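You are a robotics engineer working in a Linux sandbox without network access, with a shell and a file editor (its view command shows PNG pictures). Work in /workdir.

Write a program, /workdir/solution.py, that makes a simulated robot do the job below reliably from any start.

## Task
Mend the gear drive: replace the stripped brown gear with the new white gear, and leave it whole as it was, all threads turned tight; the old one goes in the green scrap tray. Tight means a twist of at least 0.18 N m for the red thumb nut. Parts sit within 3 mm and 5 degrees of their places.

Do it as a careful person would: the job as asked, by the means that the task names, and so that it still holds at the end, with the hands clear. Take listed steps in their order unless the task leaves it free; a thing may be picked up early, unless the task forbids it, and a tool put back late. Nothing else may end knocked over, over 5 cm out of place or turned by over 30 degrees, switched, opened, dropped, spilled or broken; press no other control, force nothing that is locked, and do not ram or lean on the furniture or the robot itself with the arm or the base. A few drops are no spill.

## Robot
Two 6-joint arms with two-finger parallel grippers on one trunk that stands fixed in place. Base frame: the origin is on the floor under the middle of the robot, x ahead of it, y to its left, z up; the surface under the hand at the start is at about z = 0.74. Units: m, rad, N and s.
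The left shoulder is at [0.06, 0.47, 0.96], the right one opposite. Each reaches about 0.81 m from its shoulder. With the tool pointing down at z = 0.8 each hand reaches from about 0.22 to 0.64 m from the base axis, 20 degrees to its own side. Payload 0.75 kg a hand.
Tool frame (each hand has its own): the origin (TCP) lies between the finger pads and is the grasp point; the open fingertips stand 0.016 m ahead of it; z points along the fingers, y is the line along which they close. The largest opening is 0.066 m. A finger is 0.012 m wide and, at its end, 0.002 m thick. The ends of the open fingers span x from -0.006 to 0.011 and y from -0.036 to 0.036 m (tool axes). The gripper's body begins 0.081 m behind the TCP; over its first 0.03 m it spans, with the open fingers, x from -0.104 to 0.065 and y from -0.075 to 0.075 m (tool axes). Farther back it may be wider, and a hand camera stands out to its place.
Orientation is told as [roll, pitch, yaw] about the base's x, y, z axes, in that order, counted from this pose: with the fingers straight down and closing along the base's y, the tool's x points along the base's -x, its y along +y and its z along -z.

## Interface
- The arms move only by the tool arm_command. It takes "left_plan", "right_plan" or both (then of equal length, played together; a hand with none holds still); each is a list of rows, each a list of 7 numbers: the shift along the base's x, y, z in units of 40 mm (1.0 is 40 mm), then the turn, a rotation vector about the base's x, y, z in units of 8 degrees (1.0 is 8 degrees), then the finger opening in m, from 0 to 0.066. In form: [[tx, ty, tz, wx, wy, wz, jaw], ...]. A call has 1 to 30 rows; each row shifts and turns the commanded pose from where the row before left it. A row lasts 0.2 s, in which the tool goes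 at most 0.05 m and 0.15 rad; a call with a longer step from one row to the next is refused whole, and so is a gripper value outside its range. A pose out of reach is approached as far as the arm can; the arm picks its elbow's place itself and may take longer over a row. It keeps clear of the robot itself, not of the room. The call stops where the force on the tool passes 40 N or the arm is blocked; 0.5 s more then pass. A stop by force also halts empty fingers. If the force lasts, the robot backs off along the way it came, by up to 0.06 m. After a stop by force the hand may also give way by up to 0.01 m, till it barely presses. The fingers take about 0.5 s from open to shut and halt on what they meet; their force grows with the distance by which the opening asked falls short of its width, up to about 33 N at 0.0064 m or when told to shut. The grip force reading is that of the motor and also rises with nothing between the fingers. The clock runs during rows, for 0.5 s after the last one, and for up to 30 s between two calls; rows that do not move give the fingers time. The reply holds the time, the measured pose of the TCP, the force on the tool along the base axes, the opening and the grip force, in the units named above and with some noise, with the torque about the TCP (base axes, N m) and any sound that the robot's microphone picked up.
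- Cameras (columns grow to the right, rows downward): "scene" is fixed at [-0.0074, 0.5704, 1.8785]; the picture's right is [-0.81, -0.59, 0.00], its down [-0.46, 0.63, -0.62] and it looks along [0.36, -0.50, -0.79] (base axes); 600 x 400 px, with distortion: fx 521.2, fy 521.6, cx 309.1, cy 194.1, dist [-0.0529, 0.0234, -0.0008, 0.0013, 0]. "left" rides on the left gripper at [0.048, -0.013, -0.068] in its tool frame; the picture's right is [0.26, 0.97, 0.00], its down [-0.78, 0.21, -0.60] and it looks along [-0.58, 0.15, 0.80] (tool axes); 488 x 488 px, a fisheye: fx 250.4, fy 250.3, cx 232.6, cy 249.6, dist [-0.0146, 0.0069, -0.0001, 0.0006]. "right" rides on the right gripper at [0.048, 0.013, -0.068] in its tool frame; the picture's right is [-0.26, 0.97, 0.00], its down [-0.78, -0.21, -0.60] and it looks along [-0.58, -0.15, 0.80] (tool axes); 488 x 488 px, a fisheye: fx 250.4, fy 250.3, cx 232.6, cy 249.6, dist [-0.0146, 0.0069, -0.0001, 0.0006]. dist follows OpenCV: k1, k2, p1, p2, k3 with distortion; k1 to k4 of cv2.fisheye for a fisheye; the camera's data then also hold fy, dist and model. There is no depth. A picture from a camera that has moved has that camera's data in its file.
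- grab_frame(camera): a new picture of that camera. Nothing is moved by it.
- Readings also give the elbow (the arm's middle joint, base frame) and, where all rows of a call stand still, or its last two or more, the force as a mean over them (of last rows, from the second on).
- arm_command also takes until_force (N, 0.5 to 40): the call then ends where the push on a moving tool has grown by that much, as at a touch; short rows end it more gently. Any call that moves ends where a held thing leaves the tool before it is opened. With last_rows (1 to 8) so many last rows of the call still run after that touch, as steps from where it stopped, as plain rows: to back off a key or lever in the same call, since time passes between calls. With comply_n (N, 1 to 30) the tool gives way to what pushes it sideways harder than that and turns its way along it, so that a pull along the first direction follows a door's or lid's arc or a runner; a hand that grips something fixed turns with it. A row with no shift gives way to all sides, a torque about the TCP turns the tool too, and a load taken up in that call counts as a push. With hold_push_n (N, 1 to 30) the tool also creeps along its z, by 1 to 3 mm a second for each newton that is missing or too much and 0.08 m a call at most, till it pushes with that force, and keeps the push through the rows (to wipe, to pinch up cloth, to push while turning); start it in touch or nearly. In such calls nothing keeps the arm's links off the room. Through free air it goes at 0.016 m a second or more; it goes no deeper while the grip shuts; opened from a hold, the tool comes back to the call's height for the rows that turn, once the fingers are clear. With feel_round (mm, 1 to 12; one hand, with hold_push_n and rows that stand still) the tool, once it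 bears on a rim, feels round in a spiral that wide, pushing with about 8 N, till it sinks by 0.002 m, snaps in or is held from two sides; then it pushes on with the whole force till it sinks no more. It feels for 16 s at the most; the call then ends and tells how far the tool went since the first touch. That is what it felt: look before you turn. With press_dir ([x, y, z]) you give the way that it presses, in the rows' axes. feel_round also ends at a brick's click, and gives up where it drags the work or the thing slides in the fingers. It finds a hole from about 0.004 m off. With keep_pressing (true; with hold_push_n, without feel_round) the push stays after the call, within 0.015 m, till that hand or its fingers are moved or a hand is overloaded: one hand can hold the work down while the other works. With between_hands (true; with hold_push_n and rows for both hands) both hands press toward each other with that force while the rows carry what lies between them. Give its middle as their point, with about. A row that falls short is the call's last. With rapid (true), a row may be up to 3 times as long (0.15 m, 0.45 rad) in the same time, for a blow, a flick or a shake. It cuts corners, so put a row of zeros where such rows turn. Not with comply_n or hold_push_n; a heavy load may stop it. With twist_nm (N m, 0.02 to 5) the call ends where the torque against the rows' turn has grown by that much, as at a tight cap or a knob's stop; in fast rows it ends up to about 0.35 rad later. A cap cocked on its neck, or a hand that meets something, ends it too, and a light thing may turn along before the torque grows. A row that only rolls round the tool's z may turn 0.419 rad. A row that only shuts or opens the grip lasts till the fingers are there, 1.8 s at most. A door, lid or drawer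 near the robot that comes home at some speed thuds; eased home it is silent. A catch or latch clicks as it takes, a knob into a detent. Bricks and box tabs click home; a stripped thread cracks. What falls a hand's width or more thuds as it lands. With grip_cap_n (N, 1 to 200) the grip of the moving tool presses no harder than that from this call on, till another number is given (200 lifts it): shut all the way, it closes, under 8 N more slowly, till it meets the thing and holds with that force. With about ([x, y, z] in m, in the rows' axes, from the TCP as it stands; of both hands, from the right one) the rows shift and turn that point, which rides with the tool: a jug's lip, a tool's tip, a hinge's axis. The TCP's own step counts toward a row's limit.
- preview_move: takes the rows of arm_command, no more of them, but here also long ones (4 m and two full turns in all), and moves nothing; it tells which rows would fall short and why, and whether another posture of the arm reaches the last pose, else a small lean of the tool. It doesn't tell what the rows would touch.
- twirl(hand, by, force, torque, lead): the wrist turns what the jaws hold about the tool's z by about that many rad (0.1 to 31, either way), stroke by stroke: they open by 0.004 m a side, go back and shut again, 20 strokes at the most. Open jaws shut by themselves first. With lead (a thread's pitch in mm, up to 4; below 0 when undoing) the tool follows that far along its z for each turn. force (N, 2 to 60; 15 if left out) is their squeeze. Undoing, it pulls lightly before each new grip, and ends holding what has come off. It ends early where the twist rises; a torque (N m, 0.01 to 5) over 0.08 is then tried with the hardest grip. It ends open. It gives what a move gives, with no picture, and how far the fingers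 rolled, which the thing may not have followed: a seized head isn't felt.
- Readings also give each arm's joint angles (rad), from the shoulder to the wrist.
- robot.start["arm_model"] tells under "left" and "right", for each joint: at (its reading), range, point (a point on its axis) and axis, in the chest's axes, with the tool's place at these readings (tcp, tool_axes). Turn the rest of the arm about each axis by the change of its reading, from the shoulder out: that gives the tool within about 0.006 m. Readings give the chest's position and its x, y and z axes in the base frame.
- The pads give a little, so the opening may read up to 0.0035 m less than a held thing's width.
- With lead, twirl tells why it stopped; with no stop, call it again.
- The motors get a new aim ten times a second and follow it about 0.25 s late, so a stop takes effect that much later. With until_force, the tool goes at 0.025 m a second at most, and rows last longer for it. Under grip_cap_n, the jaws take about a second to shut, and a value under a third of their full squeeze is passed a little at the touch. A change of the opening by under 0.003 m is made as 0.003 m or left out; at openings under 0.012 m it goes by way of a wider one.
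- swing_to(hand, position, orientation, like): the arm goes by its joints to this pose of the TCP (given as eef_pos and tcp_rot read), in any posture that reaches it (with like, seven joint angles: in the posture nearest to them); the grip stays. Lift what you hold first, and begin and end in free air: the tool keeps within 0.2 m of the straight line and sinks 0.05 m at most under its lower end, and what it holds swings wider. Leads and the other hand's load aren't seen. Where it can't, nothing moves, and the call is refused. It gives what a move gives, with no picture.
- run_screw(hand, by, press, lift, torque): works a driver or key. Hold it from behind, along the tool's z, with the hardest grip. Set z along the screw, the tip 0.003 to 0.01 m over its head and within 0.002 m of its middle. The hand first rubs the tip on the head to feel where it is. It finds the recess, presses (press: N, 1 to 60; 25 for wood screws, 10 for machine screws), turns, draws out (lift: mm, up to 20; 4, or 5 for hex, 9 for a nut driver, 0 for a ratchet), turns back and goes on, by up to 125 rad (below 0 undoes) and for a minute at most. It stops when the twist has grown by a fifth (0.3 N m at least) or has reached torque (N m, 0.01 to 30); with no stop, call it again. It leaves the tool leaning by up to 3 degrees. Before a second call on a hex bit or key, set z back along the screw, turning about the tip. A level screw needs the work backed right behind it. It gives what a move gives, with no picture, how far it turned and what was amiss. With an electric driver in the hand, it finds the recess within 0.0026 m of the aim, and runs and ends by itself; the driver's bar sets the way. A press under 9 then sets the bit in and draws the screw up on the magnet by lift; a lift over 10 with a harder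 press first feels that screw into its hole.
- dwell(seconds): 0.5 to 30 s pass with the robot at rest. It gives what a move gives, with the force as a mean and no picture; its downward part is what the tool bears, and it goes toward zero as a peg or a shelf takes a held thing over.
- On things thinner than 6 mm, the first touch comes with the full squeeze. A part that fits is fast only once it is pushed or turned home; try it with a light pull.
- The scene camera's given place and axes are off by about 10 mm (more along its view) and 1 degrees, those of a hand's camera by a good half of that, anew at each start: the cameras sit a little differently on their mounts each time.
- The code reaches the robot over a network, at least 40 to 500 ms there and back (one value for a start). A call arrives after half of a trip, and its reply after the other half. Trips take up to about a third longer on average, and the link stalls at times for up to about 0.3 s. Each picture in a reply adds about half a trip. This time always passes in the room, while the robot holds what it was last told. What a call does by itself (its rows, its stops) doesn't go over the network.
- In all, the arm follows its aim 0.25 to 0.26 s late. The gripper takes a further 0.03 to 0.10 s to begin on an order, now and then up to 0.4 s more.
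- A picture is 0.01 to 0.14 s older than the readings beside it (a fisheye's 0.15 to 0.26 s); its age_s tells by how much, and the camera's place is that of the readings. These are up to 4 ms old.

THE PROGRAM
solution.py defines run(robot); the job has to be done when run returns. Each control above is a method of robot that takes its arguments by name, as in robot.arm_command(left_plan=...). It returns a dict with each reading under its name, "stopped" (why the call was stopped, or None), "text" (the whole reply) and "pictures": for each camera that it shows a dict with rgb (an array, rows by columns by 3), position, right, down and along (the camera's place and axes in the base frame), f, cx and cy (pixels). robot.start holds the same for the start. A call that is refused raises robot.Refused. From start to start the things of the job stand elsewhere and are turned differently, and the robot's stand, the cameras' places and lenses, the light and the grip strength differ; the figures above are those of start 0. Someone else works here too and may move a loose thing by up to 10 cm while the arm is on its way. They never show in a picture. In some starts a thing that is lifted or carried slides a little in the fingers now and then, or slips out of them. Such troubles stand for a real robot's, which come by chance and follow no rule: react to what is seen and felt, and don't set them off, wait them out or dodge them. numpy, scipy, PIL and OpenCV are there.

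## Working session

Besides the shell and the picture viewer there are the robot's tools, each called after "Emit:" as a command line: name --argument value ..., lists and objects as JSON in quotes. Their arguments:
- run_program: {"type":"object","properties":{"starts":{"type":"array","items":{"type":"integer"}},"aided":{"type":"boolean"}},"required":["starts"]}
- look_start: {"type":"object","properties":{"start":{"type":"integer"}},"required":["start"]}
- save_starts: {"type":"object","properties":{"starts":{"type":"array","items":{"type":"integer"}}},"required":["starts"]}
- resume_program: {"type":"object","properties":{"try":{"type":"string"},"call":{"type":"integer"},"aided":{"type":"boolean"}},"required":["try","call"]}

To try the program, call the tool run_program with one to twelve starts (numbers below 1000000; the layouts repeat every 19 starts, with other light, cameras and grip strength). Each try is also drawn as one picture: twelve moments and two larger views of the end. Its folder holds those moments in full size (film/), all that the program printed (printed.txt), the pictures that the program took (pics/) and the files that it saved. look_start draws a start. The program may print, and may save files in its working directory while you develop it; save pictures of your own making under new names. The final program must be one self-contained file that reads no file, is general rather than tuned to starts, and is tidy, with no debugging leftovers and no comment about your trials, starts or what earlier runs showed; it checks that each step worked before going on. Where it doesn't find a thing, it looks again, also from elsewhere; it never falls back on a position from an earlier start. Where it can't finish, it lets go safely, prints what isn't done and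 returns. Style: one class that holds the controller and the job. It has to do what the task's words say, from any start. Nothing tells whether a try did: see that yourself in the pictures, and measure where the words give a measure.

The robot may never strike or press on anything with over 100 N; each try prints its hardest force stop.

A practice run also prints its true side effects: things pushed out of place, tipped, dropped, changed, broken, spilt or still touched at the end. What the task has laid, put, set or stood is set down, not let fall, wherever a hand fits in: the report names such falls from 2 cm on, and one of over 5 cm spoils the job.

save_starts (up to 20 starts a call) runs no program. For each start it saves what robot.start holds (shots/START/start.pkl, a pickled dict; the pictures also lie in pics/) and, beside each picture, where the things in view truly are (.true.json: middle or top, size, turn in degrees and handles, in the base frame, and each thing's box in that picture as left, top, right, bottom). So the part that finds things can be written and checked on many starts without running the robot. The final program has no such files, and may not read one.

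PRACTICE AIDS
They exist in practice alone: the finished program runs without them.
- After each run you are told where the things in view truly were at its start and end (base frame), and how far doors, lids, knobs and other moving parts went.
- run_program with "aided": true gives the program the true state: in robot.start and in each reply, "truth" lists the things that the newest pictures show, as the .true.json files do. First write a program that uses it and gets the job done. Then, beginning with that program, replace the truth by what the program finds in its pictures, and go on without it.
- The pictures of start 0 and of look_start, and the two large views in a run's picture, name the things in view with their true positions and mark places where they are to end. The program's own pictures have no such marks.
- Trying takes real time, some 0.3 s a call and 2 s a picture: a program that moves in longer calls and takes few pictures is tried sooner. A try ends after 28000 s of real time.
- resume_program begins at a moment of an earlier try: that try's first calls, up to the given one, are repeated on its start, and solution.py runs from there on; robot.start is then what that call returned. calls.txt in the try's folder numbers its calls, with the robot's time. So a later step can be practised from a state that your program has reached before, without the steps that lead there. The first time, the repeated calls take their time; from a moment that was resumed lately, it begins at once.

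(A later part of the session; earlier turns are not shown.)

Emit:
run_program --starts '[1012,1013,1014,1015,1016,1017,1018,1019,1020,1021,1022,1023]'

```text
start 1012: the program ran to its end; ended at 551 s after 302 calls; force stops 0; side effects: none; picture: runs/025_start1012/film.png
truly, at the start (base frame, m): new white gear middle [0.314, 0.089, 0.756], turned -30.0 degrees; black output gear middle [0.424, -0.059, 0.787], turned -90.0 degrees; blue bridge middle [0.424, -0.04, 0.791], turned -90.0 degrees; red thumb nut middle [0.424, -0.059, 0.821], turned -90.0 degrees; stripped brown gear middle [0.424, -0.021, 0.786], turned -90.0 degrees; scrap tray top [0.582, 0.076, 0.744], turned -85.0 degrees; red magnet coil middle [0.469, -0.195, 0.766], turned 90.0 degrees; base servo middle [0.469, -0.3, 0.763], turned -90.0 degrees; shoulder servo middle [0.569, -0.25, 0.766], turned -90.0 degrees; brass thumb nut middle [0.449, -0.405, 0.748], turned 90.0 degrees; dark grey sock middle [0.502, 0.255, 0.744], its own corners (two of the hem, then the upper outer ends) [[0.363, 0.3, 0.745], [0.491, 0.19, 0.745], [0.654, 0.254, 0.746], [0.63, 0.306, 0.747]], the middle of its top edge [0.474, 0.262, 0.741], 100% lying open; grey turntable middle [0.569, -0.335, 0.75], turned -90.0 degrees
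truly, at the end (base frame, m): new white gear middle [0.424, -0.022, 0.786], turned -20.0 degrees; black output gear middle [0.424, -0.059, 0.787], turned -90.0 degrees; blue bridge middle [0.424, -0.04, 0.791], turned -90.0 degrees; red thumb nut middle [0.424, -0.059, 0.821], turned -137.0 degrees; stripped brown gear middle [0.582, 0.075, 0.76], turned -77.0 degrees; scrap tray top [0.582, 0.076, 0.744], turned -85.0 degrees; brass thumb nut middle [0.449, -0.405, 0.748], turned 90.0 degrees; brass thumb nut middle [0.449, -0.47, 0.748], turned 90.0 degrees; base servo middle [0.469, -0.3, 0.763], turned -90.0 degrees; red magnet coil middle [0.469, -0.195, 0.766], turned 90.0 degrees; dark grey sock middle [0.502, 0.255, 0.744], its own corners (two of the hem, then the upper outer ends) [[0.363, 0.3, 0.745], [0.491, 0.19, 0.745], [0.654, 0.254, 0.746], [0.63, 0.306, 0.747]], the middle of its top edge [0.474, 0.262, 0.741], 100% lying open; yellow link middle [0.449, -0.616, 0.758], turned -90.0 degrees; grey turntable middle [0.569, -0.335, 0.75], turned -90.0 degrees; shoulder servo middle [0.569, -0.25, 0.766], turned -90.0 degrees
The drive is mended and the old gear is in the tray. The nut bore about 0.30 N m.

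start 1013: the program ran to its end; ended at 558 s after 301 calls; force stops 0; side effects: none; picture: runs/025_start1013/film.png
truly, at the start (base frame, m): new white gear middle [0.369, 0.038, 0.756], turned -35.0 degrees; black output gear middle [0.424, -0.109, 0.787], turned -90.0 degrees; blue bridge middle [0.424, -0.09, 0.791], turned -90.0 degrees; red thumb nut middle [0.424, -0.109, 0.821], turned -90.0 degrees; stripped brown gear middle [0.424, -0.071, 0.786], turned -90.0 degrees; scrap tray top [0.561, 0.002, 0.744], turned -75.0 degrees; red magnet coil middle [0.469, -0.245, 0.766], turned 90.0 degrees; base servo middle [0.469, -0.35, 0.763], turned -90.0 degrees; shoulder servo middle [0.569, -0.3, 0.766], turned -90.0 degrees; dark grey sock middle [0.502, 0.205, 0.744], its own corners (two of the hem, then the upper outer ends) [[0.363, 0.25, 0.745], [0.491, 0.14, 0.745], [0.654, 0.204, 0.746], [0.63, 0.256, 0.747]], the middle of its top edge [0.474, 0.212, 0.741], 100% lying open; green scrap tray middle [0.561, 0.002, 0.752], turned -75.0 degrees; brass thumb nut middle [0.449, -0.455, 0.748], turned 90.0 degrees
truly, at the end (base frame, m): new white gear middle [0.424, -0.072, 0.786], turned -20.0 degrees; black output gear middle [0.424, -0.109, 0.787], turned -90.0 degrees; blue bridge middle [0.424, -0.09, 0.791], turned -90.0 degrees; red thumb nut middle [0.424, -0.109, 0.821], turned -112.0 degrees; stripped brown gear middle [0.563, 0.001, 0.76], turned -1.0 degrees; scrap tray top [0.561, 0.002, 0.744], turned -75.0 degrees; brass thumb nut middle [0.449, -0.455, 0.748], turned 90.0 degrees; base servo middle [0.469, -0.35, 0.763], turned -90.0 degrees; brass thumb nut middle [0.449, -0.52, 0.748], turned 90.0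 degrees; red magnet coil middle [0.469, -0.245, 0.766], turned 90.0 degrees; purple screen cloth middle [0.461, 0.526, 0.74], its own corners [[0.338, 0.652, 0.741], [0.334, 0.413, 0.742], [0.575, 0.406, 0.741], [0.58, 0.644, 0.741]], 100% lying open; dark grey sock middle [0.502, 0.315, 0.744], its own corners (two of the hem, then the upper outer ends) [[0.363, 0.36, 0.745], [0.491, 0.25, 0.745], [0.654, 0.314, 0.746], [0.63, 0.366, 0.747]], the middle of its top edge [0.474, 0.322, 0.741], 100% lying open; grey turntable middle [0.569, -0.385, 0.75], turned -90.0 degrees; shoulder servo middle [0.569, -0.3, 0.766], turned -90.0 degrees; dark grey sock middle [0.502, 0.205, 0.744], its own corners (two of the hem, then the upper outer ends) [[0.363, 0.25, 0.745], [0.491, 0.14, 0.745], [0.654, 0.204, 0.746], [0.63, 0.256, 0.747]], the middle of its top edge [0.474, 0.212, 0.741], 100% lying open; yellow link middle [0.449, -0.666, 0.758], turned -90.0 degrees
The drive is mended and the old gear is in the tray. The nut bore about 0.32 N m.

start 1014: the program ran to its end; ended at 575 s after 307 calls; force stops 0; side effects: none; picture: runs/025_start1014/film.png
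truly, at the start (base frame, m): new white gear middle [0.321, -0.001, 0.756], turned 151.0 degrees; black output gear middle [0.424, -0.059, 0.787], turned -90.0 degrees; blue bridge middle [0.424, -0.04, 0.791], turned -90.0 degrees; red thumb nut middle [0.424, -0.059, 0.821], turned -90.0 degrees; stripped brown gear middle [0.424, -0.021, 0.786], turned -90.0 degrees; scrap tray top [0.593, 0.038, 0.744], turned -96.0 degrees; red magnet coil middle [0.469, -0.195, 0.766], turned 90.0 degrees; base servo middle [0.469, -0.3, 0.763], turned -90.0 degrees; dark grey sock middle [0.502, 0.255, 0.744], its own corners (two of the hem, then the upper outer ends) [[0.363, 0.3, 0.745], [0.491, 0.19, 0.745], [0.654, 0.254, 0.746], [0.63, 0.306, 0.747]], the middle of its top edge [0.474, 0.262, 0.741], 100% lying open; shoulder servo middle [0.569, -0.25, 0.766], turned -90.0 degrees; green scrap tray middle [0.593, 0.038, 0.752], turned -96.0 degrees; brass thumb nut middle [0.449, -0.405, 0.748], turned 90.0 degrees; dark grey sock middle [0.502, 0.365, 0.744], its own corners (two of the hem, then the upper outer ends) [[0.363, 0.41, 0.745], [0.491, 0.3, 0.745], [0.654, 0.364, 0.746], [0.63, 0.416, 0.747]], the middle of its top edge [0.474, 0.372, 0.741], 100% lying open; grey turntable middle [0.569, -0.335, 0.75], turned -90.0 degrees; brass thumb nut middle [0.449, -0.47, 0.748], turned 90.0 degrees
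truly, at the end (base frame, m): new white gear middle [0.424, -0.022, 0.786], turned 150.0 degrees; black output gear middle [0.424, -0.059, 0.787], turned -30.0 degrees; blue bridge middle [0.424, -0.04, 0.791], turned -90.0 degrees; red thumb nut middle [0.424, -0.059, 0.821], turned -137.0 degrees; stripped brown gear middle [0.595, 0.038, 0.76], turned -91.0 degrees; scrap tray top [0.593, 0.038, 0.744], turned -96.0 degrees; brass thumb nut middle [0.449, -0.405, 0.748], turned 90.0 degrees; brass thumb nut middle [0.449, -0.47, 0.748], turned 90.0 degrees; base servo middle [0.469, -0.3, 0.763], turned -90.0 degrees; dark grey sock middle [0.502, 0.365, 0.744], its own corners (two of the hem, then the upper outer ends) [[0.363, 0.41, 0.745], [0.491, 0.3, 0.745], [0.654, 0.364, 0.746], [0.63, 0.416, 0.747]], the middle of its top edge [0.474, 0.372, 0.741], 100% lying open; red magnet coil middle [0.469, -0.195, 0.766], turned 90.0 degrees; purple screen cloth middle [0.461, 0.576, 0.74], its own corners [[0.338, 0.702, 0.741], [0.334, 0.463, 0.742], [0.575, 0.456, 0.741], [0.58, 0.694, 0.741]], 100% lying open; dark grey sock middle [0.502, 0.255, 0.744], its own corners (two of the hem, then the upper outer ends) [[0.363, 0.3, 0.745], [0.491, 0.19, 0.745], [0.654, 0.254, 0.746], [0.63, 0.306, 0.747]], the middle of its top edge [0.474, 0.262, 0.741], 100% lying open; yellow link middle [0.449, -0.616, 0.758], turned -90.0 degrees; grey turntable middle [0.569, -0.335, 0.75], turned -90.0 degrees; shoulder servo middle [0.569, -0.25, 0.766], turned -90.0 degrees
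The drive is mended and the old gear is in the tray. The nut bore about 0.29 N m.

start 1015: the program ran to its end; ended at 652 s after 321 calls; force stops 0; side effects: none; picture: runs/025_start1015/film.png
truly, at the start (base frame, m): new white gear middle [0.334, 0.119, 0.756], turned -82.0 degrees; black output gear middle [0.424, -0.009, 0.787], turned -90.0 degrees; blue bridge middle [0.424, 0.01, 0.791], turned -90.0 degrees; red thumb nut middle [0.424, -0.009, 0.821], turned -90.0 degrees; stripped brown gear middle [0.424, 0.029, 0.786], turned -90.0 degrees; scrap tray top [0.536, 0.122, 0.744], turned -90.0 degrees; red magnet coil middle [0.469, -0.145, 0.766], turned 90.0 degrees; base servo middle [0.469, -0.25, 0.763], turned -90.0 degrees; shoulder servo middle [0.569, -0.2, 0.766], turned -90.0 degrees; green scrap tray middle [0.536, 0.122, 0.752], turned -90.0 degrees; brass thumb nut middle [0.449, -0.355, 0.748], turned 90.0 degrees; dark grey sock middle [0.502, 0.305, 0.744], its own corners (two of the hem, then the upper outer ends) [[0.363, 0.35, 0.745], [0.491, 0.24, 0.745], [0.654, 0.304, 0.746], [0.63, 0.356, 0.747]], the middle of its top edge [0.474, 0.312, 0.741], 100% lying open; grey turntable middle [0.569, -0.285, 0.75], turned -90.0 degrees; brass thumb nut middle [0.449, -0.42, 0.748], turned 90.0 degrees; gear drive leaflet middle [0.741, -0.001, 0.873], turned -88.0 degrees; dark grey sock middle [0.502, 0.415, 0.744], its own corners (two of the hem, then the upper outer ends) [[0.363, 0.46, 0.745], [0.491, 0.35, 0.745], [0.654, 0.414, 0.746], [0.63, 0.466, 0.747]], the middle of its top edge [0.474, 0.422, 0.741], 100% lying open
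truly, at the end (base frame, m): new white gear middle [0.424, 0.028, 0.786], turned -81.0 degrees; black output gear middle [0.424, -0.009, 0.787], turned -92.0 degrees; blue bridge middle [0.424, 0.01, 0.791], turned -90.0 degrees; red thumb nut middle [0.424, -0.009, 0.821], turned -105.0 degrees; stripped brown gear middle [0.537, 0.122, 0.76], turned -74.0 degrees; scrap tray top [0.536, 0.122, 0.744], turned -90.0 degrees; brass thumb nut middle [0.449, -0.42, 0.748], turned 90.0 degrees; brass thumb nut middle [0.449, -0.355, 0.748], turned 90.0 degrees; base servo middle [0.469, -0.25, 0.763], turned -90.0 degrees; dark grey sock middle [0.502, 0.415, 0.744], its own corners (two of the hem, then the upper outer ends) [[0.363, 0.46, 0.745], [0.491, 0.35, 0.745], [0.654, 0.414, 0.746], [0.63, 0.466, 0.747]], the middle of its top edge [0.474, 0.422, 0.741], 100% lying open; yellow link middle [0.449, -0.566, 0.758], turned -90.0 degrees; dark grey sock middle [0.502, 0.305, 0.744], its own corners (two of the hem, then the upper outer ends) [[0.363, 0.35, 0.745], [0.491, 0.24, 0.745], [0.654, 0.304, 0.746], [0.63, 0.356, 0.747]], the middle of its top edge [0.474, 0.312, 0.741], 100% lying open; purple screen cloth middle [0.461, 0.626, 0.74], its own corners [[0.338, 0.752, 0.741], [0.334, 0.513, 0.742], [0.575, 0.506, 0.741], [0.58, 0.744, 0.741]], 100% lying open; red magnet coil middle [0.469, -0.145, 0.766], turned 90.0 degrees; grey turntable middle [0.569, -0.285, 0.75], turned -90.0 degrees; shoulder servo middle [0.569, -0.2, 0.766], turned -90.0 degrees
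The drive is mended and the old gear is in the tray. The nut bore about 0.32 N m.

start 1016: the program ran to its end; ended at 584 s after 301 calls; force stops 0; side effects: none; picture: runs/025_start1016/film.png
truly, at the start (base frame, m): new white gear middle [0.312, -0.04, 0.756], turned -20.0 degrees; black output gear middle [0.424, -0.059, 0.787], turned -90.0 degrees; blue bridge middle [0.424, -0.04, 0.791], turned -90.0 degrees; red thumb nut middle [0.424, -0.059, 0.821], turned -90.0 degrees; stripped brown gear middle [0.424, -0.021, 0.786], turned -90.0 degrees; scrap tray top [0.558, 0.062, 0.744], turned 23.0 degrees; red magnet coil middle [0.469, -0.195, 0.766], turned 90.0 degrees; base servo middle [0.469, -0.3, 0.763], turned -90.0 degrees; shoulder servo middle [0.569, -0.25, 0.766], turned -90.0 degrees; dark grey sock middle [0.502, 0.256, 0.744], its own corners (two of the hem, then the upper outer ends) [[0.363, 0.3, 0.745], [0.491, 0.19, 0.745], [0.654, 0.255, 0.746], [0.63, 0.306, 0.747]], the middle of its top edge [0.474, 0.262, 0.741], 100% lying open; brass thumb nut middle [0.449, -0.405, 0.748], turned 90.0 degrees
truly, at the end (base frame, m): new white gear middle [0.424, -0.021, 0.786], turned 11.0 degrees; black output gear middle [0.424, -0.059, 0.787], turned -90.0 degrees; blue bridge middle [0.424, -0.04, 0.791], turned -90.0 degrees; red thumb nut middle [0.424, -0.059, 0.821], turned -127.0 degrees; stripped brown gear middle [0.559, 0.059, 0.76], turned -76.0 degrees; scrap tray top [0.558, 0.062, 0.744], turned 23.0 degrees; brass thumb nut middle [0.449, -0.405, 0.748], turned 90.0 degrees; brass thumb nut middle [0.449, -0.47, 0.748], turned 90.0 degrees; base servo middle [0.469, -0.3, 0.763],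 turned -90.0 degrees; dark grey sock middle [0.502, 0.366, 0.744], its own corners (two of the hem, then the upper outer ends) [[0.363, 0.41, 0.745], [0.491, 0.3, 0.745], [0.654, 0.365, 0.746], [0.63, 0.416, 0.747]], the middle of its top edge [0.474, 0.372, 0.741], 100% lying open; red magnet coil middle [0.469, -0.195, 0.766], turned 90.0 degrees; dark grey sock middle [0.502, 0.256, 0.744], its own corners (two of the hem, then the upper outer ends) [[0.363, 0.3, 0.745], [0.491, 0.19, 0.745], [0.654, 0.255, 0.746], [0.63, 0.306, 0.747]], the middle of its top edge [0.474, 0.262, 0.741], 100% lying open; yellow link middle [0.449, -0.616, 0.758], turned -90.0 degrees; grey turntable middle [0.569, -0.335, 0.75], turned -90.0 degrees; shoulder servo middle [0.569, -0.25, 0.766], turned -90.0 degrees
Mishap: the blue bridge did not go all the way down.
The drive is mended and the old gear is in the tray. The nut bore about 0.29 N m.

start 1017: the program ran to its end; ended at 589 s after 306 calls; force stops 0; side effects: none; picture: runs/025_start1017/film.png
truly, at the start (base frame, m): new white gear middle [0.337, 0.142, 0.756], turned -120.0 degrees; black output gear middle [0.424, -0.009, 0.787], turned -90.0 degrees; blue bridge middle [0.424, 0.01, 0.791], turned -90.0 degrees; red thumb nut middle [0.424, -0.009, 0.821], turned -90.0 degrees; stripped brown gear middle [0.424, 0.029, 0.786], turned -90.0 degrees; scrap tray top [0.554, 0.112, 0.744], turned -105.0 degrees; dark grey sock middle [0.502, 0.306, 0.744], its own corners (two of the hem, then the upper outer ends) [[0.363, 0.35, 0.745], [0.491, 0.24, 0.745], [0.654, 0.305, 0.746], [0.63, 0.356, 0.747]], the middle of its top edge [0.474, 0.312, 0.741], 100% lying open; green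 scrap tray middle [0.554, 0.112, 0.752], turned -105.0 degrees; red magnet coil middle [0.469, -0.145, 0.766], turned 90.0 degrees; dark grey sock middle [0.502, 0.416, 0.744], its own corners (two of the hem, then the upper outer ends) [[0.363, 0.46, 0.745], [0.491, 0.35, 0.745], [0.654, 0.415, 0.746], [0.63, 0.466, 0.747]], the middle of its top edge [0.474, 0.422, 0.741], 100% lying open; base servo middle [0.469, -0.25, 0.763], turned -90.0 degrees; shoulder servo middle [0.569, -0.2, 0.766], turned -90.0 degrees; brass thumb nut middle [0.449, -0.355, 0.748], turned 90.0 degrees
truly, at the end (base frame, m): new white gear middle [0.424, 0.029, 0.786], turned -118.0 degrees; black output gear middle [0.424, -0.009, 0.787], turned -90.0 degrees; blue bridge middle [0.424, 0.01, 0.791], turned -89.0 degrees; red thumb nut middle [0.424, -0.009, 0.821], turned -104.0 degrees; stripped brown gear middle [0.555, 0.113, 0.76], turned -75.0 degrees; scrap tray top [0.554, 0.112, 0.744], turned -105.0 degrees; brass thumb nut middle [0.449, -0.42, 0.748], turned 90.0 degrees; brass thumb nut middle [0.449, -0.355, 0.748], turned 90.0 degrees; base servo middle [0.469, -0.25, 0.763], turned -90.0 degrees; dark grey sock middle [0.502, 0.416, 0.744], its own corners (two of the hem, then the upper outer ends) [[0.363, 0.46, 0.745], [0.491, 0.35, 0.745], [0.654, 0.415, 0.746], [0.63, 0.466, 0.747]], the middle of its top edge [0.474, 0.422, 0.741], 100% lying open; yellow link middle [0.449, -0.566, 0.758], turned -90.0 degrees; dark grey sock middle [0.502, 0.306, 0.744], its own corners (two of the hem, then the upper outer ends) [[0.363, 0.35, 0.745], [0.491, 0.24, 0.745], [0.654, 0.305, 0.746], [0.63, 0.356, 0.747]], the middle of its top edge [0.474, 0.312, 0.741],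 100% lying open; red magnet coil middle [0.469, -0.145, 0.766], turned 90.0 degrees; purple screen cloth middle [0.461, 0.626, 0.74], its own corners [[0.338, 0.752, 0.741], [0.334, 0.513, 0.742], [0.575, 0.506, 0.741], [0.579, 0.745, 0.741]], 100% lying open; grey turntable middle [0.569, -0.285, 0.75], turned -90.0 degrees; shoulder servo middle [0.569, -0.2, 0.766], turned -90.0 degrees
The drive is mended and the old gear is in the tray. The nut bore about 0.30 N m.

start 1018: the program ran to its end; ended at 599 s after 307 calls; force stops 0; side effects: none; picture: runs/025_start1018/film.png
truly, at the start (base frame, m): new white gear middle [0.329, -0.011, 0.756], turned -36.0 degrees; black output gear middle [0.424, -0.059, 0.787], turned -90.0 degrees; blue bridge middle [0.424, -0.04, 0.791], turned -90.0 degrees; red thumb nut middle [0.424, -0.059, 0.821], turned -90.0 degrees; stripped brown gear middle [0.424, -0.021, 0.786], turned -90.0 degrees; scrap tray top [0.554, 0.086, 0.744], turned 80.0 degrees; red magnet coil middle [0.469, -0.195, 0.766], turned 90.0 degrees; base servo middle [0.469, -0.3, 0.763], turned -90.0 degrees; green scrap tray middle [0.554, 0.086, 0.752], turned 80.0 degrees; dark grey sock middle [0.502, 0.256, 0.744], its own corners (two of the hem, then the upper outer ends) [[0.363, 0.3, 0.745], [0.491, 0.19, 0.745], [0.654, 0.255, 0.746], [0.63, 0.306, 0.747]], the middle of its top edge [0.474, 0.262, 0.741], 100% lying open; shoulder servo middle [0.569, -0.25, 0.766], turned -90.0 degrees
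truly, at the end (base frame, m): new white gear middle [0.424, -0.021, 0.786], turned -27.0 degrees; black output gear middle [0.424, -0.059, 0.787], turned -90.0 degrees; blue bridge middle [0.424, -0.04, 0.791], turned -90.0 degrees; red thumb nut middle [0.424, -0.059, 0.821], turned 180.0 degrees; stripped brown gear middle [0.554, 0.086, 0.76], turned -75.0 degrees; scrap tray top [0.554, 0.086, 0.744], turned 80.0 degrees; brass thumb nut middle [0.449, -0.405, 0.748], turned 90.0 degrees; brass thumb nut middle [0.449, -0.47, 0.748], turned 90.0 degrees; base servo middle [0.469, -0.3, 0.763], turned -90.0 degrees; red magnet coil middle [0.469, -0.195, 0.766], turned 90.0 degrees; yellow link middle [0.449, -0.616, 0.758], turned -90.0 degrees; dark grey sock middle [0.502, 0.256, 0.744], its own corners (two of the hem, then the upper outer ends) [[0.363, 0.3, 0.745], [0.491, 0.19, 0.745], [0.654, 0.255, 0.746], [0.63, 0.306, 0.747]], the middle of its top edge [0.474, 0.262, 0.741], 100% lying open; grey turntable middle [0.569, -0.335, 0.75], turned -90.0 degrees; shoulder servo middle [0.569, -0.25, 0.766], turned -90.0 degrees
Mishap: the red thumb nut is not where it was expected.
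The drive is mended and the old gear is in the tray. The nut bore about 0.30 N m.

start 1019: the program ran to its end; ended at 513 s after 300 calls; force stops 0; side effects: none; picture: runs/025_start1019/film.png
truly, at the start (base frame, m): new white gear middle [0.338, 0.193, 0.756], turned -167.0 degrees; black output gear middle [0.424, 0.041, 0.787], turned -90.0 degrees; blue bridge middle [0.424, 0.06, 0.791], turned -90.0 degrees; red thumb nut middle [0.424, 0.041, 0.821], turned -90.0 degrees; stripped brown gear middle [0.424, 0.079, 0.786], turned -90.0 degrees; scrap tray top [0.576, 0.142, 0.744], turned -94.0 degrees; red magnet coil middle [0.469, -0.095, 0.766], turned 90.0 degrees; dark grey sock middle [0.502, 0.356, 0.744], its own corners (two of the hem, then the upper outer ends) [[0.363, 0.4, 0.745], [0.491, 0.29, 0.745], [0.654, 0.355, 0.746], [0.63, 0.406, 0.747]], the middle of its top edge [0.474, 0.362, 0.741], 100% lying open; base servo middle [0.469, -0.2, 0.763], turned -90.0 degrees; shoulder servo middle [0.569, -0.15, 0.766], turned -90.0 degrees; dark grey sock middle [0.502, 0.466, 0.744], its own corners (two of the hem, then the upper outer ends) [[0.363, 0.51, 0.745], [0.491, 0.4, 0.745], [0.654, 0.465, 0.746], [0.63, 0.516, 0.747]], the middle of its top edge [0.474, 0.472, 0.741], 100% lying open; green scrap tray middle [0.576, 0.142, 0.752], turned -94.0 degrees; brass thumb nut middle [0.449, -0.305, 0.748], turned 90.0 degrees; grey turntable middle [0.569, -0.235, 0.75], turned -90.0 degrees; brass thumb nut middle [0.449, -0.37, 0.748], turned 90.0 degrees
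truly, at the end (base frame, m): new white gear middle [0.424, 0.079, 0.786], turned -170.0 degrees; black output gear middle [0.424, 0.041, 0.787], turned -105.0 degrees; blue bridge middle [0.424, 0.06, 0.791], turned -90.0 degrees; red thumb nut middle [0.424, 0.041, 0.821], turned 132.0 degrees; stripped brown gear middle [0.576, 0.141, 0.76], turned -76.0 degrees; scrap tray top [0.576, 0.142, 0.744], turned -94.0 degrees; brass thumb nut middle [0.449, -0.37, 0.748], turned 90.0 degrees; yellow link middle [0.449, -0.516, 0.758], turned -90.0 degrees; dark grey sock middle [0.502, 0.356, 0.744], its own corners (two of the hem, then the upper outer ends) [[0.363, 0.4, 0.745], [0.491, 0.29, 0.745], [0.654, 0.355, 0.746], [0.63, 0.406, 0.747]], the middle of its top edge [0.474, 0.362, 0.741], 100% lying open; dark grey sock middle [0.502, 0.466, 0.744], its own corners (two of the hem, then the upper outer ends) [[0.363, 0.51, 0.745], [0.491, 0.4, 0.745], [0.654, 0.465, 0.746], [0.63, 0.516, 0.747]], the middle of its top edge [0.474, 0.472, 0.741], 100% lying open; base servo middle [0.469, -0.2, 0.763], turned -90.0 degrees; grey turntable middle [0.569, -0.235, 0.75], turned -90.0 degrees; purple screen cloth middle [0.461, 0.676, 0.74], its own corners [[0.338, 0.802, 0.741], [0.334, 0.563, 0.742], [0.575, 0.556, 0.741], [0.579, 0.795, 0.741]], 100% lying open; red magnet coil middle [0.469, -0.095, 0.766], turned 90.0 degrees; shoulder servo middle [0.569, -0.15, 0.766], turned -90.0 degrees; green scrap tray middle [0.576, 0.142, 0.752], turned -94.0 degrees
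Mishap: the white gear is not where it was expected.
The drive is mended and the old gear is in the tray. The nut bore about 0.29 N m.

start 1020: the program ran to its end; ended at 627 s after 298 calls; force stops 0; side effects: none; picture: runs/025_start1020/film.png
truly, at the start (base frame, m): new white gear middle [0.326, 0.122, 0.756], turned 101.0 degrees; black output gear middle [0.424, -0.009, 0.787], turned -90.0 degrees; blue bridge middle [0.424, 0.01, 0.791], turned -90.0 degrees; red thumb nut middle [0.424, -0.009, 0.821], turned -90.0 degrees; stripped brown gear middle [0.424, 0.029, 0.786], turned -90.0 degrees; scrap tray top [0.561, 0.121, 0.744], turned -74.0 degrees; red magnet coil middle [0.469, -0.145, 0.766], turned 90.0 degrees; base servo middle [0.469, -0.25, 0.763], turned -90.0 degrees; dark grey sock middle [0.502, 0.305, 0.744], its own corners (two of the hem, then the upper outer ends) [[0.363, 0.35, 0.745], [0.491, 0.24, 0.745], [0.654, 0.304, 0.746], [0.63, 0.356, 0.747]], the middle of its top edge [0.474, 0.312, 0.741], 100% lying open; shoulder servo middle [0.569, -0.2, 0.766], turned -90.0 degrees; green scrap tray middle [0.561, 0.121, 0.752], turned -74.0 degrees; brass thumb nut middle [0.449, -0.355, 0.748], turned 90.0 degrees
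truly, at the end (base frame, m): new white gear middle [0.424, 0.029, 0.786], turned 101.0 degrees; black output gear middle [0.424, -0.009, 0.787], turned -90.0 degrees; blue bridge middle [0.424, 0.01, 0.791], turned -90.0 degrees; red thumb nut middle [0.424, -0.009, 0.821], turned -140.0 degrees; stripped brown gear middle [0.562, 0.121, 0.76], turned -76.0 degrees; scrap tray top [0.561, 0.121, 0.744], turned -74.0 degrees; brass thumb nut middle [0.449, -0.42, 0.748], turned 90.0 degrees; brass thumb nut middle [0.449, -0.355, 0.748], turned 90.0 degrees; dark grey sock middle [0.502, 0.415, 0.744], its own corners (two of the hem, then the upper outer ends) [[0.363, 0.46, 0.745], [0.491, 0.35, 0.745], [0.654, 0.414, 0.746], [0.63, 0.466, 0.747]], the middle of its top edge [0.474, 0.422, 0.741], 100% lying open; yellow link middle [0.449, -0.566, 0.758], turned -90.0 degrees; base servo middle [0.469, -0.25, 0.763], turned -90.0 degrees; dark grey sock middle [0.502, 0.305, 0.744], its own corners (two of the hem, then the upper outer ends) [[0.363, 0.35, 0.745], [0.491, 0.24, 0.745], [0.654, 0.304, 0.746], [0.63, 0.356, 0.747]], the middle of its top edge [0.474, 0.312, 0.741], 100% lying open; purple screen cloth middle [0.461, 0.626, 0.74], its own corners [[0.338, 0.752, 0.741], [0.334, 0.513, 0.742], [0.575, 0.506, 0.741], [0.58, 0.744, 0.741]], 100% lying open; red magnet coil middle [0.469, -0.145, 0.766], turned 90.0 degrees; grey turntable middle [0.569, -0.285, 0.75], turned -90.0 degrees; shoulder servo middle [0.569, -0.2, 0.766], turned -90.0 degrees
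The drive is mended and the old gear is in the tray. The nut bore about 0.29 N m.

start 1021: the program ran to its end; ended at 581 s after 291 calls; force stops 0; side effects: none; picture: runs/025_start1021/film.png
truly, at the start (base frame, m): new white gear middle [0.374, 0.044, 0.756], turned 47.0 degrees; black output gear middle [0.424, -0.109, 0.787], turned -90.0 degrees; blue bridge middle [0.424, -0.09, 0.791], turned -90.0 degrees; red thumb nut middle [0.424, -0.109, 0.821], turned -90.0 degrees; stripped brown gear middle [0.424, -0.071, 0.786], turned -90.0 degrees; scrap tray top [0.559, 0.029, 0.744], turned -70.0 degrees; red magnet coil middle [0.469, -0.245, 0.766], turned 90.0 degrees; base servo middle [0.469, -0.35, 0.763], turned -90.0 degrees; shoulder servo middle [0.569, -0.3, 0.766], turned -90.0 degrees; brass thumb nut middle [0.449, -0.455, 0.748], turned 90.0 degrees; grey turntable middle [0.569, -0.385, 0.75], turned -90.0 degrees; dark grey sock middle [0.502, 0.206, 0.744], its own corners (two of the hem, then the upper outer ends) [[0.363, 0.25, 0.745], [0.491, 0.14, 0.745], [0.654, 0.205, 0.746], [0.63, 0.256, 0.747]], the middle of its top edge [0.474, 0.212, 0.741], 100% lying open; brass thumb nut middle [0.449, -0.52, 0.748], turned 90.0 degrees; green scrap tray middle [0.559, 0.029, 0.752], turned -70.0 degrees
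truly, at the end (base frame, m): new white gear middle [0.424, -0.071, 0.786], turned 60.0 degrees; black output gear middle [0.424, -0.109, 0.787], turned -90.0 degrees; blue bridge middle [0.424, -0.089, 0.791], turned -90.0 degrees; red thumb nut middle [0.424, -0.109, 0.821], turned -120.0 degrees; stripped brown gear middle [0.562, 0.026, 0.76], turned -75.0 degrees; scrap tray top [0.559, 0.029, 0.744], turned -70.0 degrees; base servo middle [0.469, -0.35, 0.763], turned -90.0 degrees; brass thumb nut middle [0.449, -0.455, 0.748], turned 90.0 degrees; brass thumb nut middle [0.449, -0.52, 0.748], turned 90.0 degrees; red magnet coil middle [0.469, -0.245, 0.766], turned 90.0 degrees; dark grey sock middle [0.502, 0.316, 0.744], its own corners (two of the hem, then the upper outer ends) [[0.363, 0.36, 0.745], [0.491, 0.25, 0.745], [0.654, 0.315, 0.746], [0.63, 0.366, 0.747]], the middle of its top edge [0.474, 0.322, 0.741], 100% lying open; grey turntable middle [0.569, -0.385, 0.75], turned -90.0 degrees; shoulder servo middle [0.569, -0.3, 0.766], turned -90.0 degrees; dark grey sock middle [0.502, 0.206, 0.744], its own corners (two of the hem, then the upper outer ends) [[0.363, 0.25, 0.745], [0.491, 0.14, 0.745], [0.654, 0.205, 0.746], [0.63, 0.256, 0.747]], the middle of its top edge [0.474, 0.212, 0.741], 100% lying open; yellow link middle [0.449, -0.666, 0.758], turned -90.0 degrees
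The drive is mended and the old gear is in the tray. The nut bore about 0.31 N m.

start 1022: the program ran to its end; ended at 637 s after 316 calls; force stops 0; side effects: none; picture: runs/025_start1022/film.png
truly, at the start (base frame, m): new white gear middle [0.296, 0.024, 0.756], turned -65.0 degrees; black output gear middle [0.424, -0.059, 0.787], turned -90.0 degrees; blue bridge middle [0.424, -0.04, 0.791], turned -90.0 degrees; red thumb nut middle [0.424, -0.059, 0.821], turned -90.0 degrees; stripped brown gear middle [0.424, -0.021, 0.786], turned -90.0 degrees; scrap tray top [0.604, 0.042, 0.744], turned -118.0 degrees; red magnet coil middle [0.469, -0.195, 0.766], turned 90.0 degrees; dark grey sock middle [0.502, 0.255, 0.744], its own corners (two of the hem, then the upper outer ends) [[0.363, 0.3, 0.745], [0.491, 0.19, 0.745], [0.654, 0.254, 0.746], [0.63, 0.306, 0.747]], the middle of its top edge [0.474, 0.262, 0.741], 100% lying open; base servo middle [0.469, -0.3, 0.763], turned -90.0 degrees; green scrap tray middle [0.604, 0.042, 0.752], turned -118.0 degrees; dark grey sock middle [0.502, 0.365, 0.744], its own corners (two of the hem, then the upper outer ends) [[0.363, 0.41, 0.745], [0.491, 0.3, 0.745], [0.654, 0.364, 0.746], [0.63, 0.416, 0.747]], the middle of its top edge [0.474, 0.372, 0.741], 100% lying open; shoulder servo middle [0.569, -0.25, 0.766], turned -90.0 degrees; grey turntable middle [0.569, -0.335, 0.75], turned -90.0 degrees
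truly, at the end (base frame, m): new white gear middle [0.424, -0.021, 0.786], turned -65.0 degrees; black output gear middle [0.424, -0.059, 0.787], turned -90.0 degrees; blue bridge middle [0.424, -0.04, 0.791], turned -90.0 degrees; red thumb nut middle [0.424, -0.059, 0.821], turned -143.0 degrees; stripped brown gear middle [0.604, 0.042, 0.76], turned -106.0 degrees; scrap tray top [0.604, 0.042, 0.744], turned -118.0 degrees; brass thumb nut middle [0.449, -0.405, 0.748], turned 90.0 degrees; brass thumb nut middle [0.449, -0.47, 0.748], turned 90.0 degrees; base servo middle [0.469, -0.3, 0.763], turned -90.0 degrees; dark grey sock middle [0.502, 0.365, 0.744], its own corners (two of the hem, then the upper outer ends) [[0.363, 0.41, 0.745], [0.491, 0.3, 0.745], [0.654, 0.364, 0.746], [0.63, 0.416, 0.747]], the middle of its top edge [0.474, 0.372, 0.741], 100% lying open; red magnet coil middle [0.469, -0.195, 0.766], turned 90.0 degrees; purple screen cloth middle [0.461, 0.576, 0.74], its own corners [[0.338, 0.702, 0.741], [0.334, 0.463, 0.742], [0.575, 0.456, 0.741], [0.58, 0.694, 0.741]], 100% lying open; yellow link middle [0.449, -0.616, 0.758], turned -90.0 degrees; dark grey sock middle [0.502, 0.255, 0.744], its own corners (two of the hem, then the upper outer ends) [[0.363, 0.3, 0.745], [0.491, 0.19, 0.745], [0.654, 0.254, 0.746], [0.63, 0.306, 0.747]], the middle of its top edge [0.474, 0.262, 0.741], 100% lying open; grey turntable middle [0.569, -0.335, 0.75], turned -90.0 degrees; shoulder servo middle [0.569, -0.25, 0.766], turned -90.0 degrees
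Mishap: the blue bridge did not go all the way down.
The drive is mended and the old gear is in the tray. The nut bore about 0.28 N m.

start 1023: the program ran to its end; ended at 715 s after 353 calls; force stops 0; side effects: none; picture: runs/025_start1023/film.png
truly, at the start (base frame, m): new white gear middle [0.336, 0.077, 0.756], turned -71.0 degrees; black output gear middle [0.424, -0.009, 0.787], turned -90.0 degrees; blue bridge middle [0.424, 0.01, 0.791], turned -90.0 degrees; red thumb nut middle [0.424, -0.009, 0.821], turned -90.0 degrees; stripped brown gear middle [0.424, 0.029, 0.786], turned -90.0 degrees; scrap tray top [0.519, 0.137, 0.744], turned -82.0 degrees; red magnet coil middle [0.469, -0.145, 0.766], turned 90.0 degrees; base servo middle [0.469, -0.25, 0.763], turned -90.0 degrees; shoulder servo middle [0.569, -0.2, 0.766], turned -90.0 degrees; brass thumb nut middle [0.449, -0.355, 0.748], turned 90.0 degrees; green scrap tray middle [0.519, 0.137, 0.752], turned -82.0 degrees; grey turntable middle [0.569, -0.285, 0.75], turned -90.0 degrees; dark grey sock middle [0.502, 0.305, 0.744], its own corners (two of the hem, then the upper outer ends) [[0.363, 0.35, 0.745], [0.491, 0.24, 0.745], [0.654, 0.304, 0.746], [0.63, 0.356, 0.747]], the middle of its top edge [0.474, 0.312, 0.741], 100% lying open; gear drive leaflet middle [0.723, -0.007, 0.873], turned -86.0 degrees; brass thumb nut middle [0.449, -0.42, 0.748], turned 90.0 degrees
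truly, at the end (base frame, m): new white gear middle [0.424, 0.028, 0.786], turned -64.0 degrees; black output gear middle [0.424, -0.009, 0.787], turned -90.0 degrees; blue bridge middle [0.424, 0.01, 0.791], turned -90.0 degrees; red thumb nut middle [0.424, -0.009, 0.821], turned 163.0 degrees; stripped brown gear middle [0.516, 0.138, 0.76], turned -92.0 degrees; scrap tray top [0.519, 0.137, 0.744], turned -82.0 degrees; brass thumb nut middle [0.449, -0.42, 0.748], turned 90.0 degrees; brass thumb nut middle [0.449, -0.355, 0.748], turned 90.0 degrees; dark grey sock middle [0.502, 0.415, 0.744], its own corners (two of the hem, then the upper outer ends) [[0.363, 0.46, 0.745], [0.491, 0.35, 0.745], [0.654, 0.414, 0.746], [0.63, 0.466, 0.747]], the middle of its top edge [0.474, 0.422, 0.741], 100% lying open; base servo middle [0.469, -0.25, 0.763], turned -90.0 degrees; yellow link middle [0.449, -0.566, 0.758], turned -90.0 degrees; dark grey sock middle [0.502, 0.305, 0.744], its own corners (two of the hem, then the upper outer ends) [[0.363, 0.35, 0.745], [0.491, 0.24, 0.745], [0.654, 0.304, 0.746], [0.63, 0.356, 0.747]], the middle of its top edge [0.474, 0.312, 0.741], 100% lying open; red magnet coil middle [0.469, -0.145, 0.766], turned 90.0 degrees; grey turntable middle [0.569, -0.285, 0.75], turned -90.0 degrees; shoulder servo middle [0.569, -0.2, 0.766], turned -90.0 degrees; green scrap tray middle [0.519, 0.137, 0.752], turned -82.0 degrees
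Mishap: the red thumb nut is not where it was expected.
The drive is mended and the old gear is in the tray. The nut bore about 0.29 N m.
```

View /workdir/runs/025_start1023/film.png

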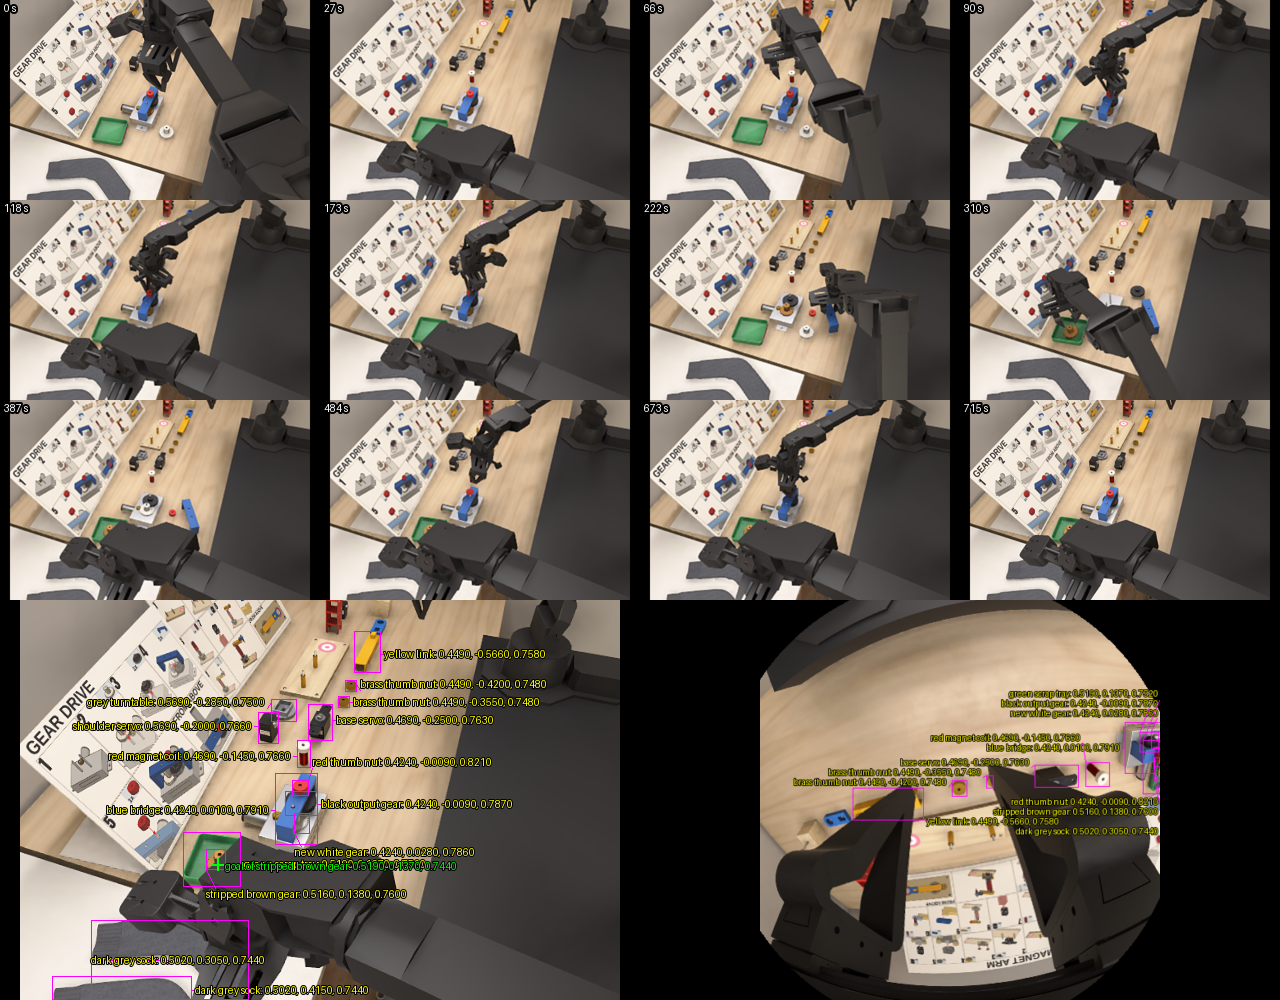

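```bash
cd /workdir && cp solution.py final_b.py; for d in runs/025_*; do echo $d; cat $d/printed.txt; done; ls runs/025_start1023
```

```text
runs/025_start1012
The drive is mended and the old gear is in the tray. The nut bore about 0.30 N m.
runs/025_start1013
The drive is mended and the old gear is in the tray. The nut bore about 0.32 N m.
runs/025_start1014
The drive is mended and the old gear is in the tray. The nut bore about 0.29 N m.
runs/025_start1015
The drive is mended and the old gear is in the tray. The nut bore about 0.32 N m.
runs/025_start1016
Mishap: the blue bridge did not go all the way down.
The drive is mended and the old gear is in the tray. The nut bore about 0.29 N m.
runs/025_start1017
The drive is mended and the old gear is in the tray. The nut bore about 0.30 N m.
runs/025_start1018
Mishap: the red thumb nut is not where it was expected.
The drive is mended and the old gear is in the tray. The nut bore about 0.30 N m.
runs/025_start1019
Mishap: the white gear is not where it was expected.
The drive is mended and the old gear is in the tray. The nut bore about 0.29 N m.
runs/025_start1020
The drive is mended and the old gear is in the tray. The nut bore about 0.29 N m.
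runs/025_start1021
The drive is mended and the old gear is in the tray. The nut bore about 0.31 N m.
runs/025_start1022
Mishap: the blue bridge did not go all the way down.
The drive is mended and the old gear is in the tray. The nut bore about 0.28 N m.
runs/025_start1023
Mishap: the red thumb nut is not where it was expected.
The drive is mended and the old gear is in the tray. The nut bore about 0.29 N m.
calls.txt
film
film.png
pics
printed.txt
solution.py
```

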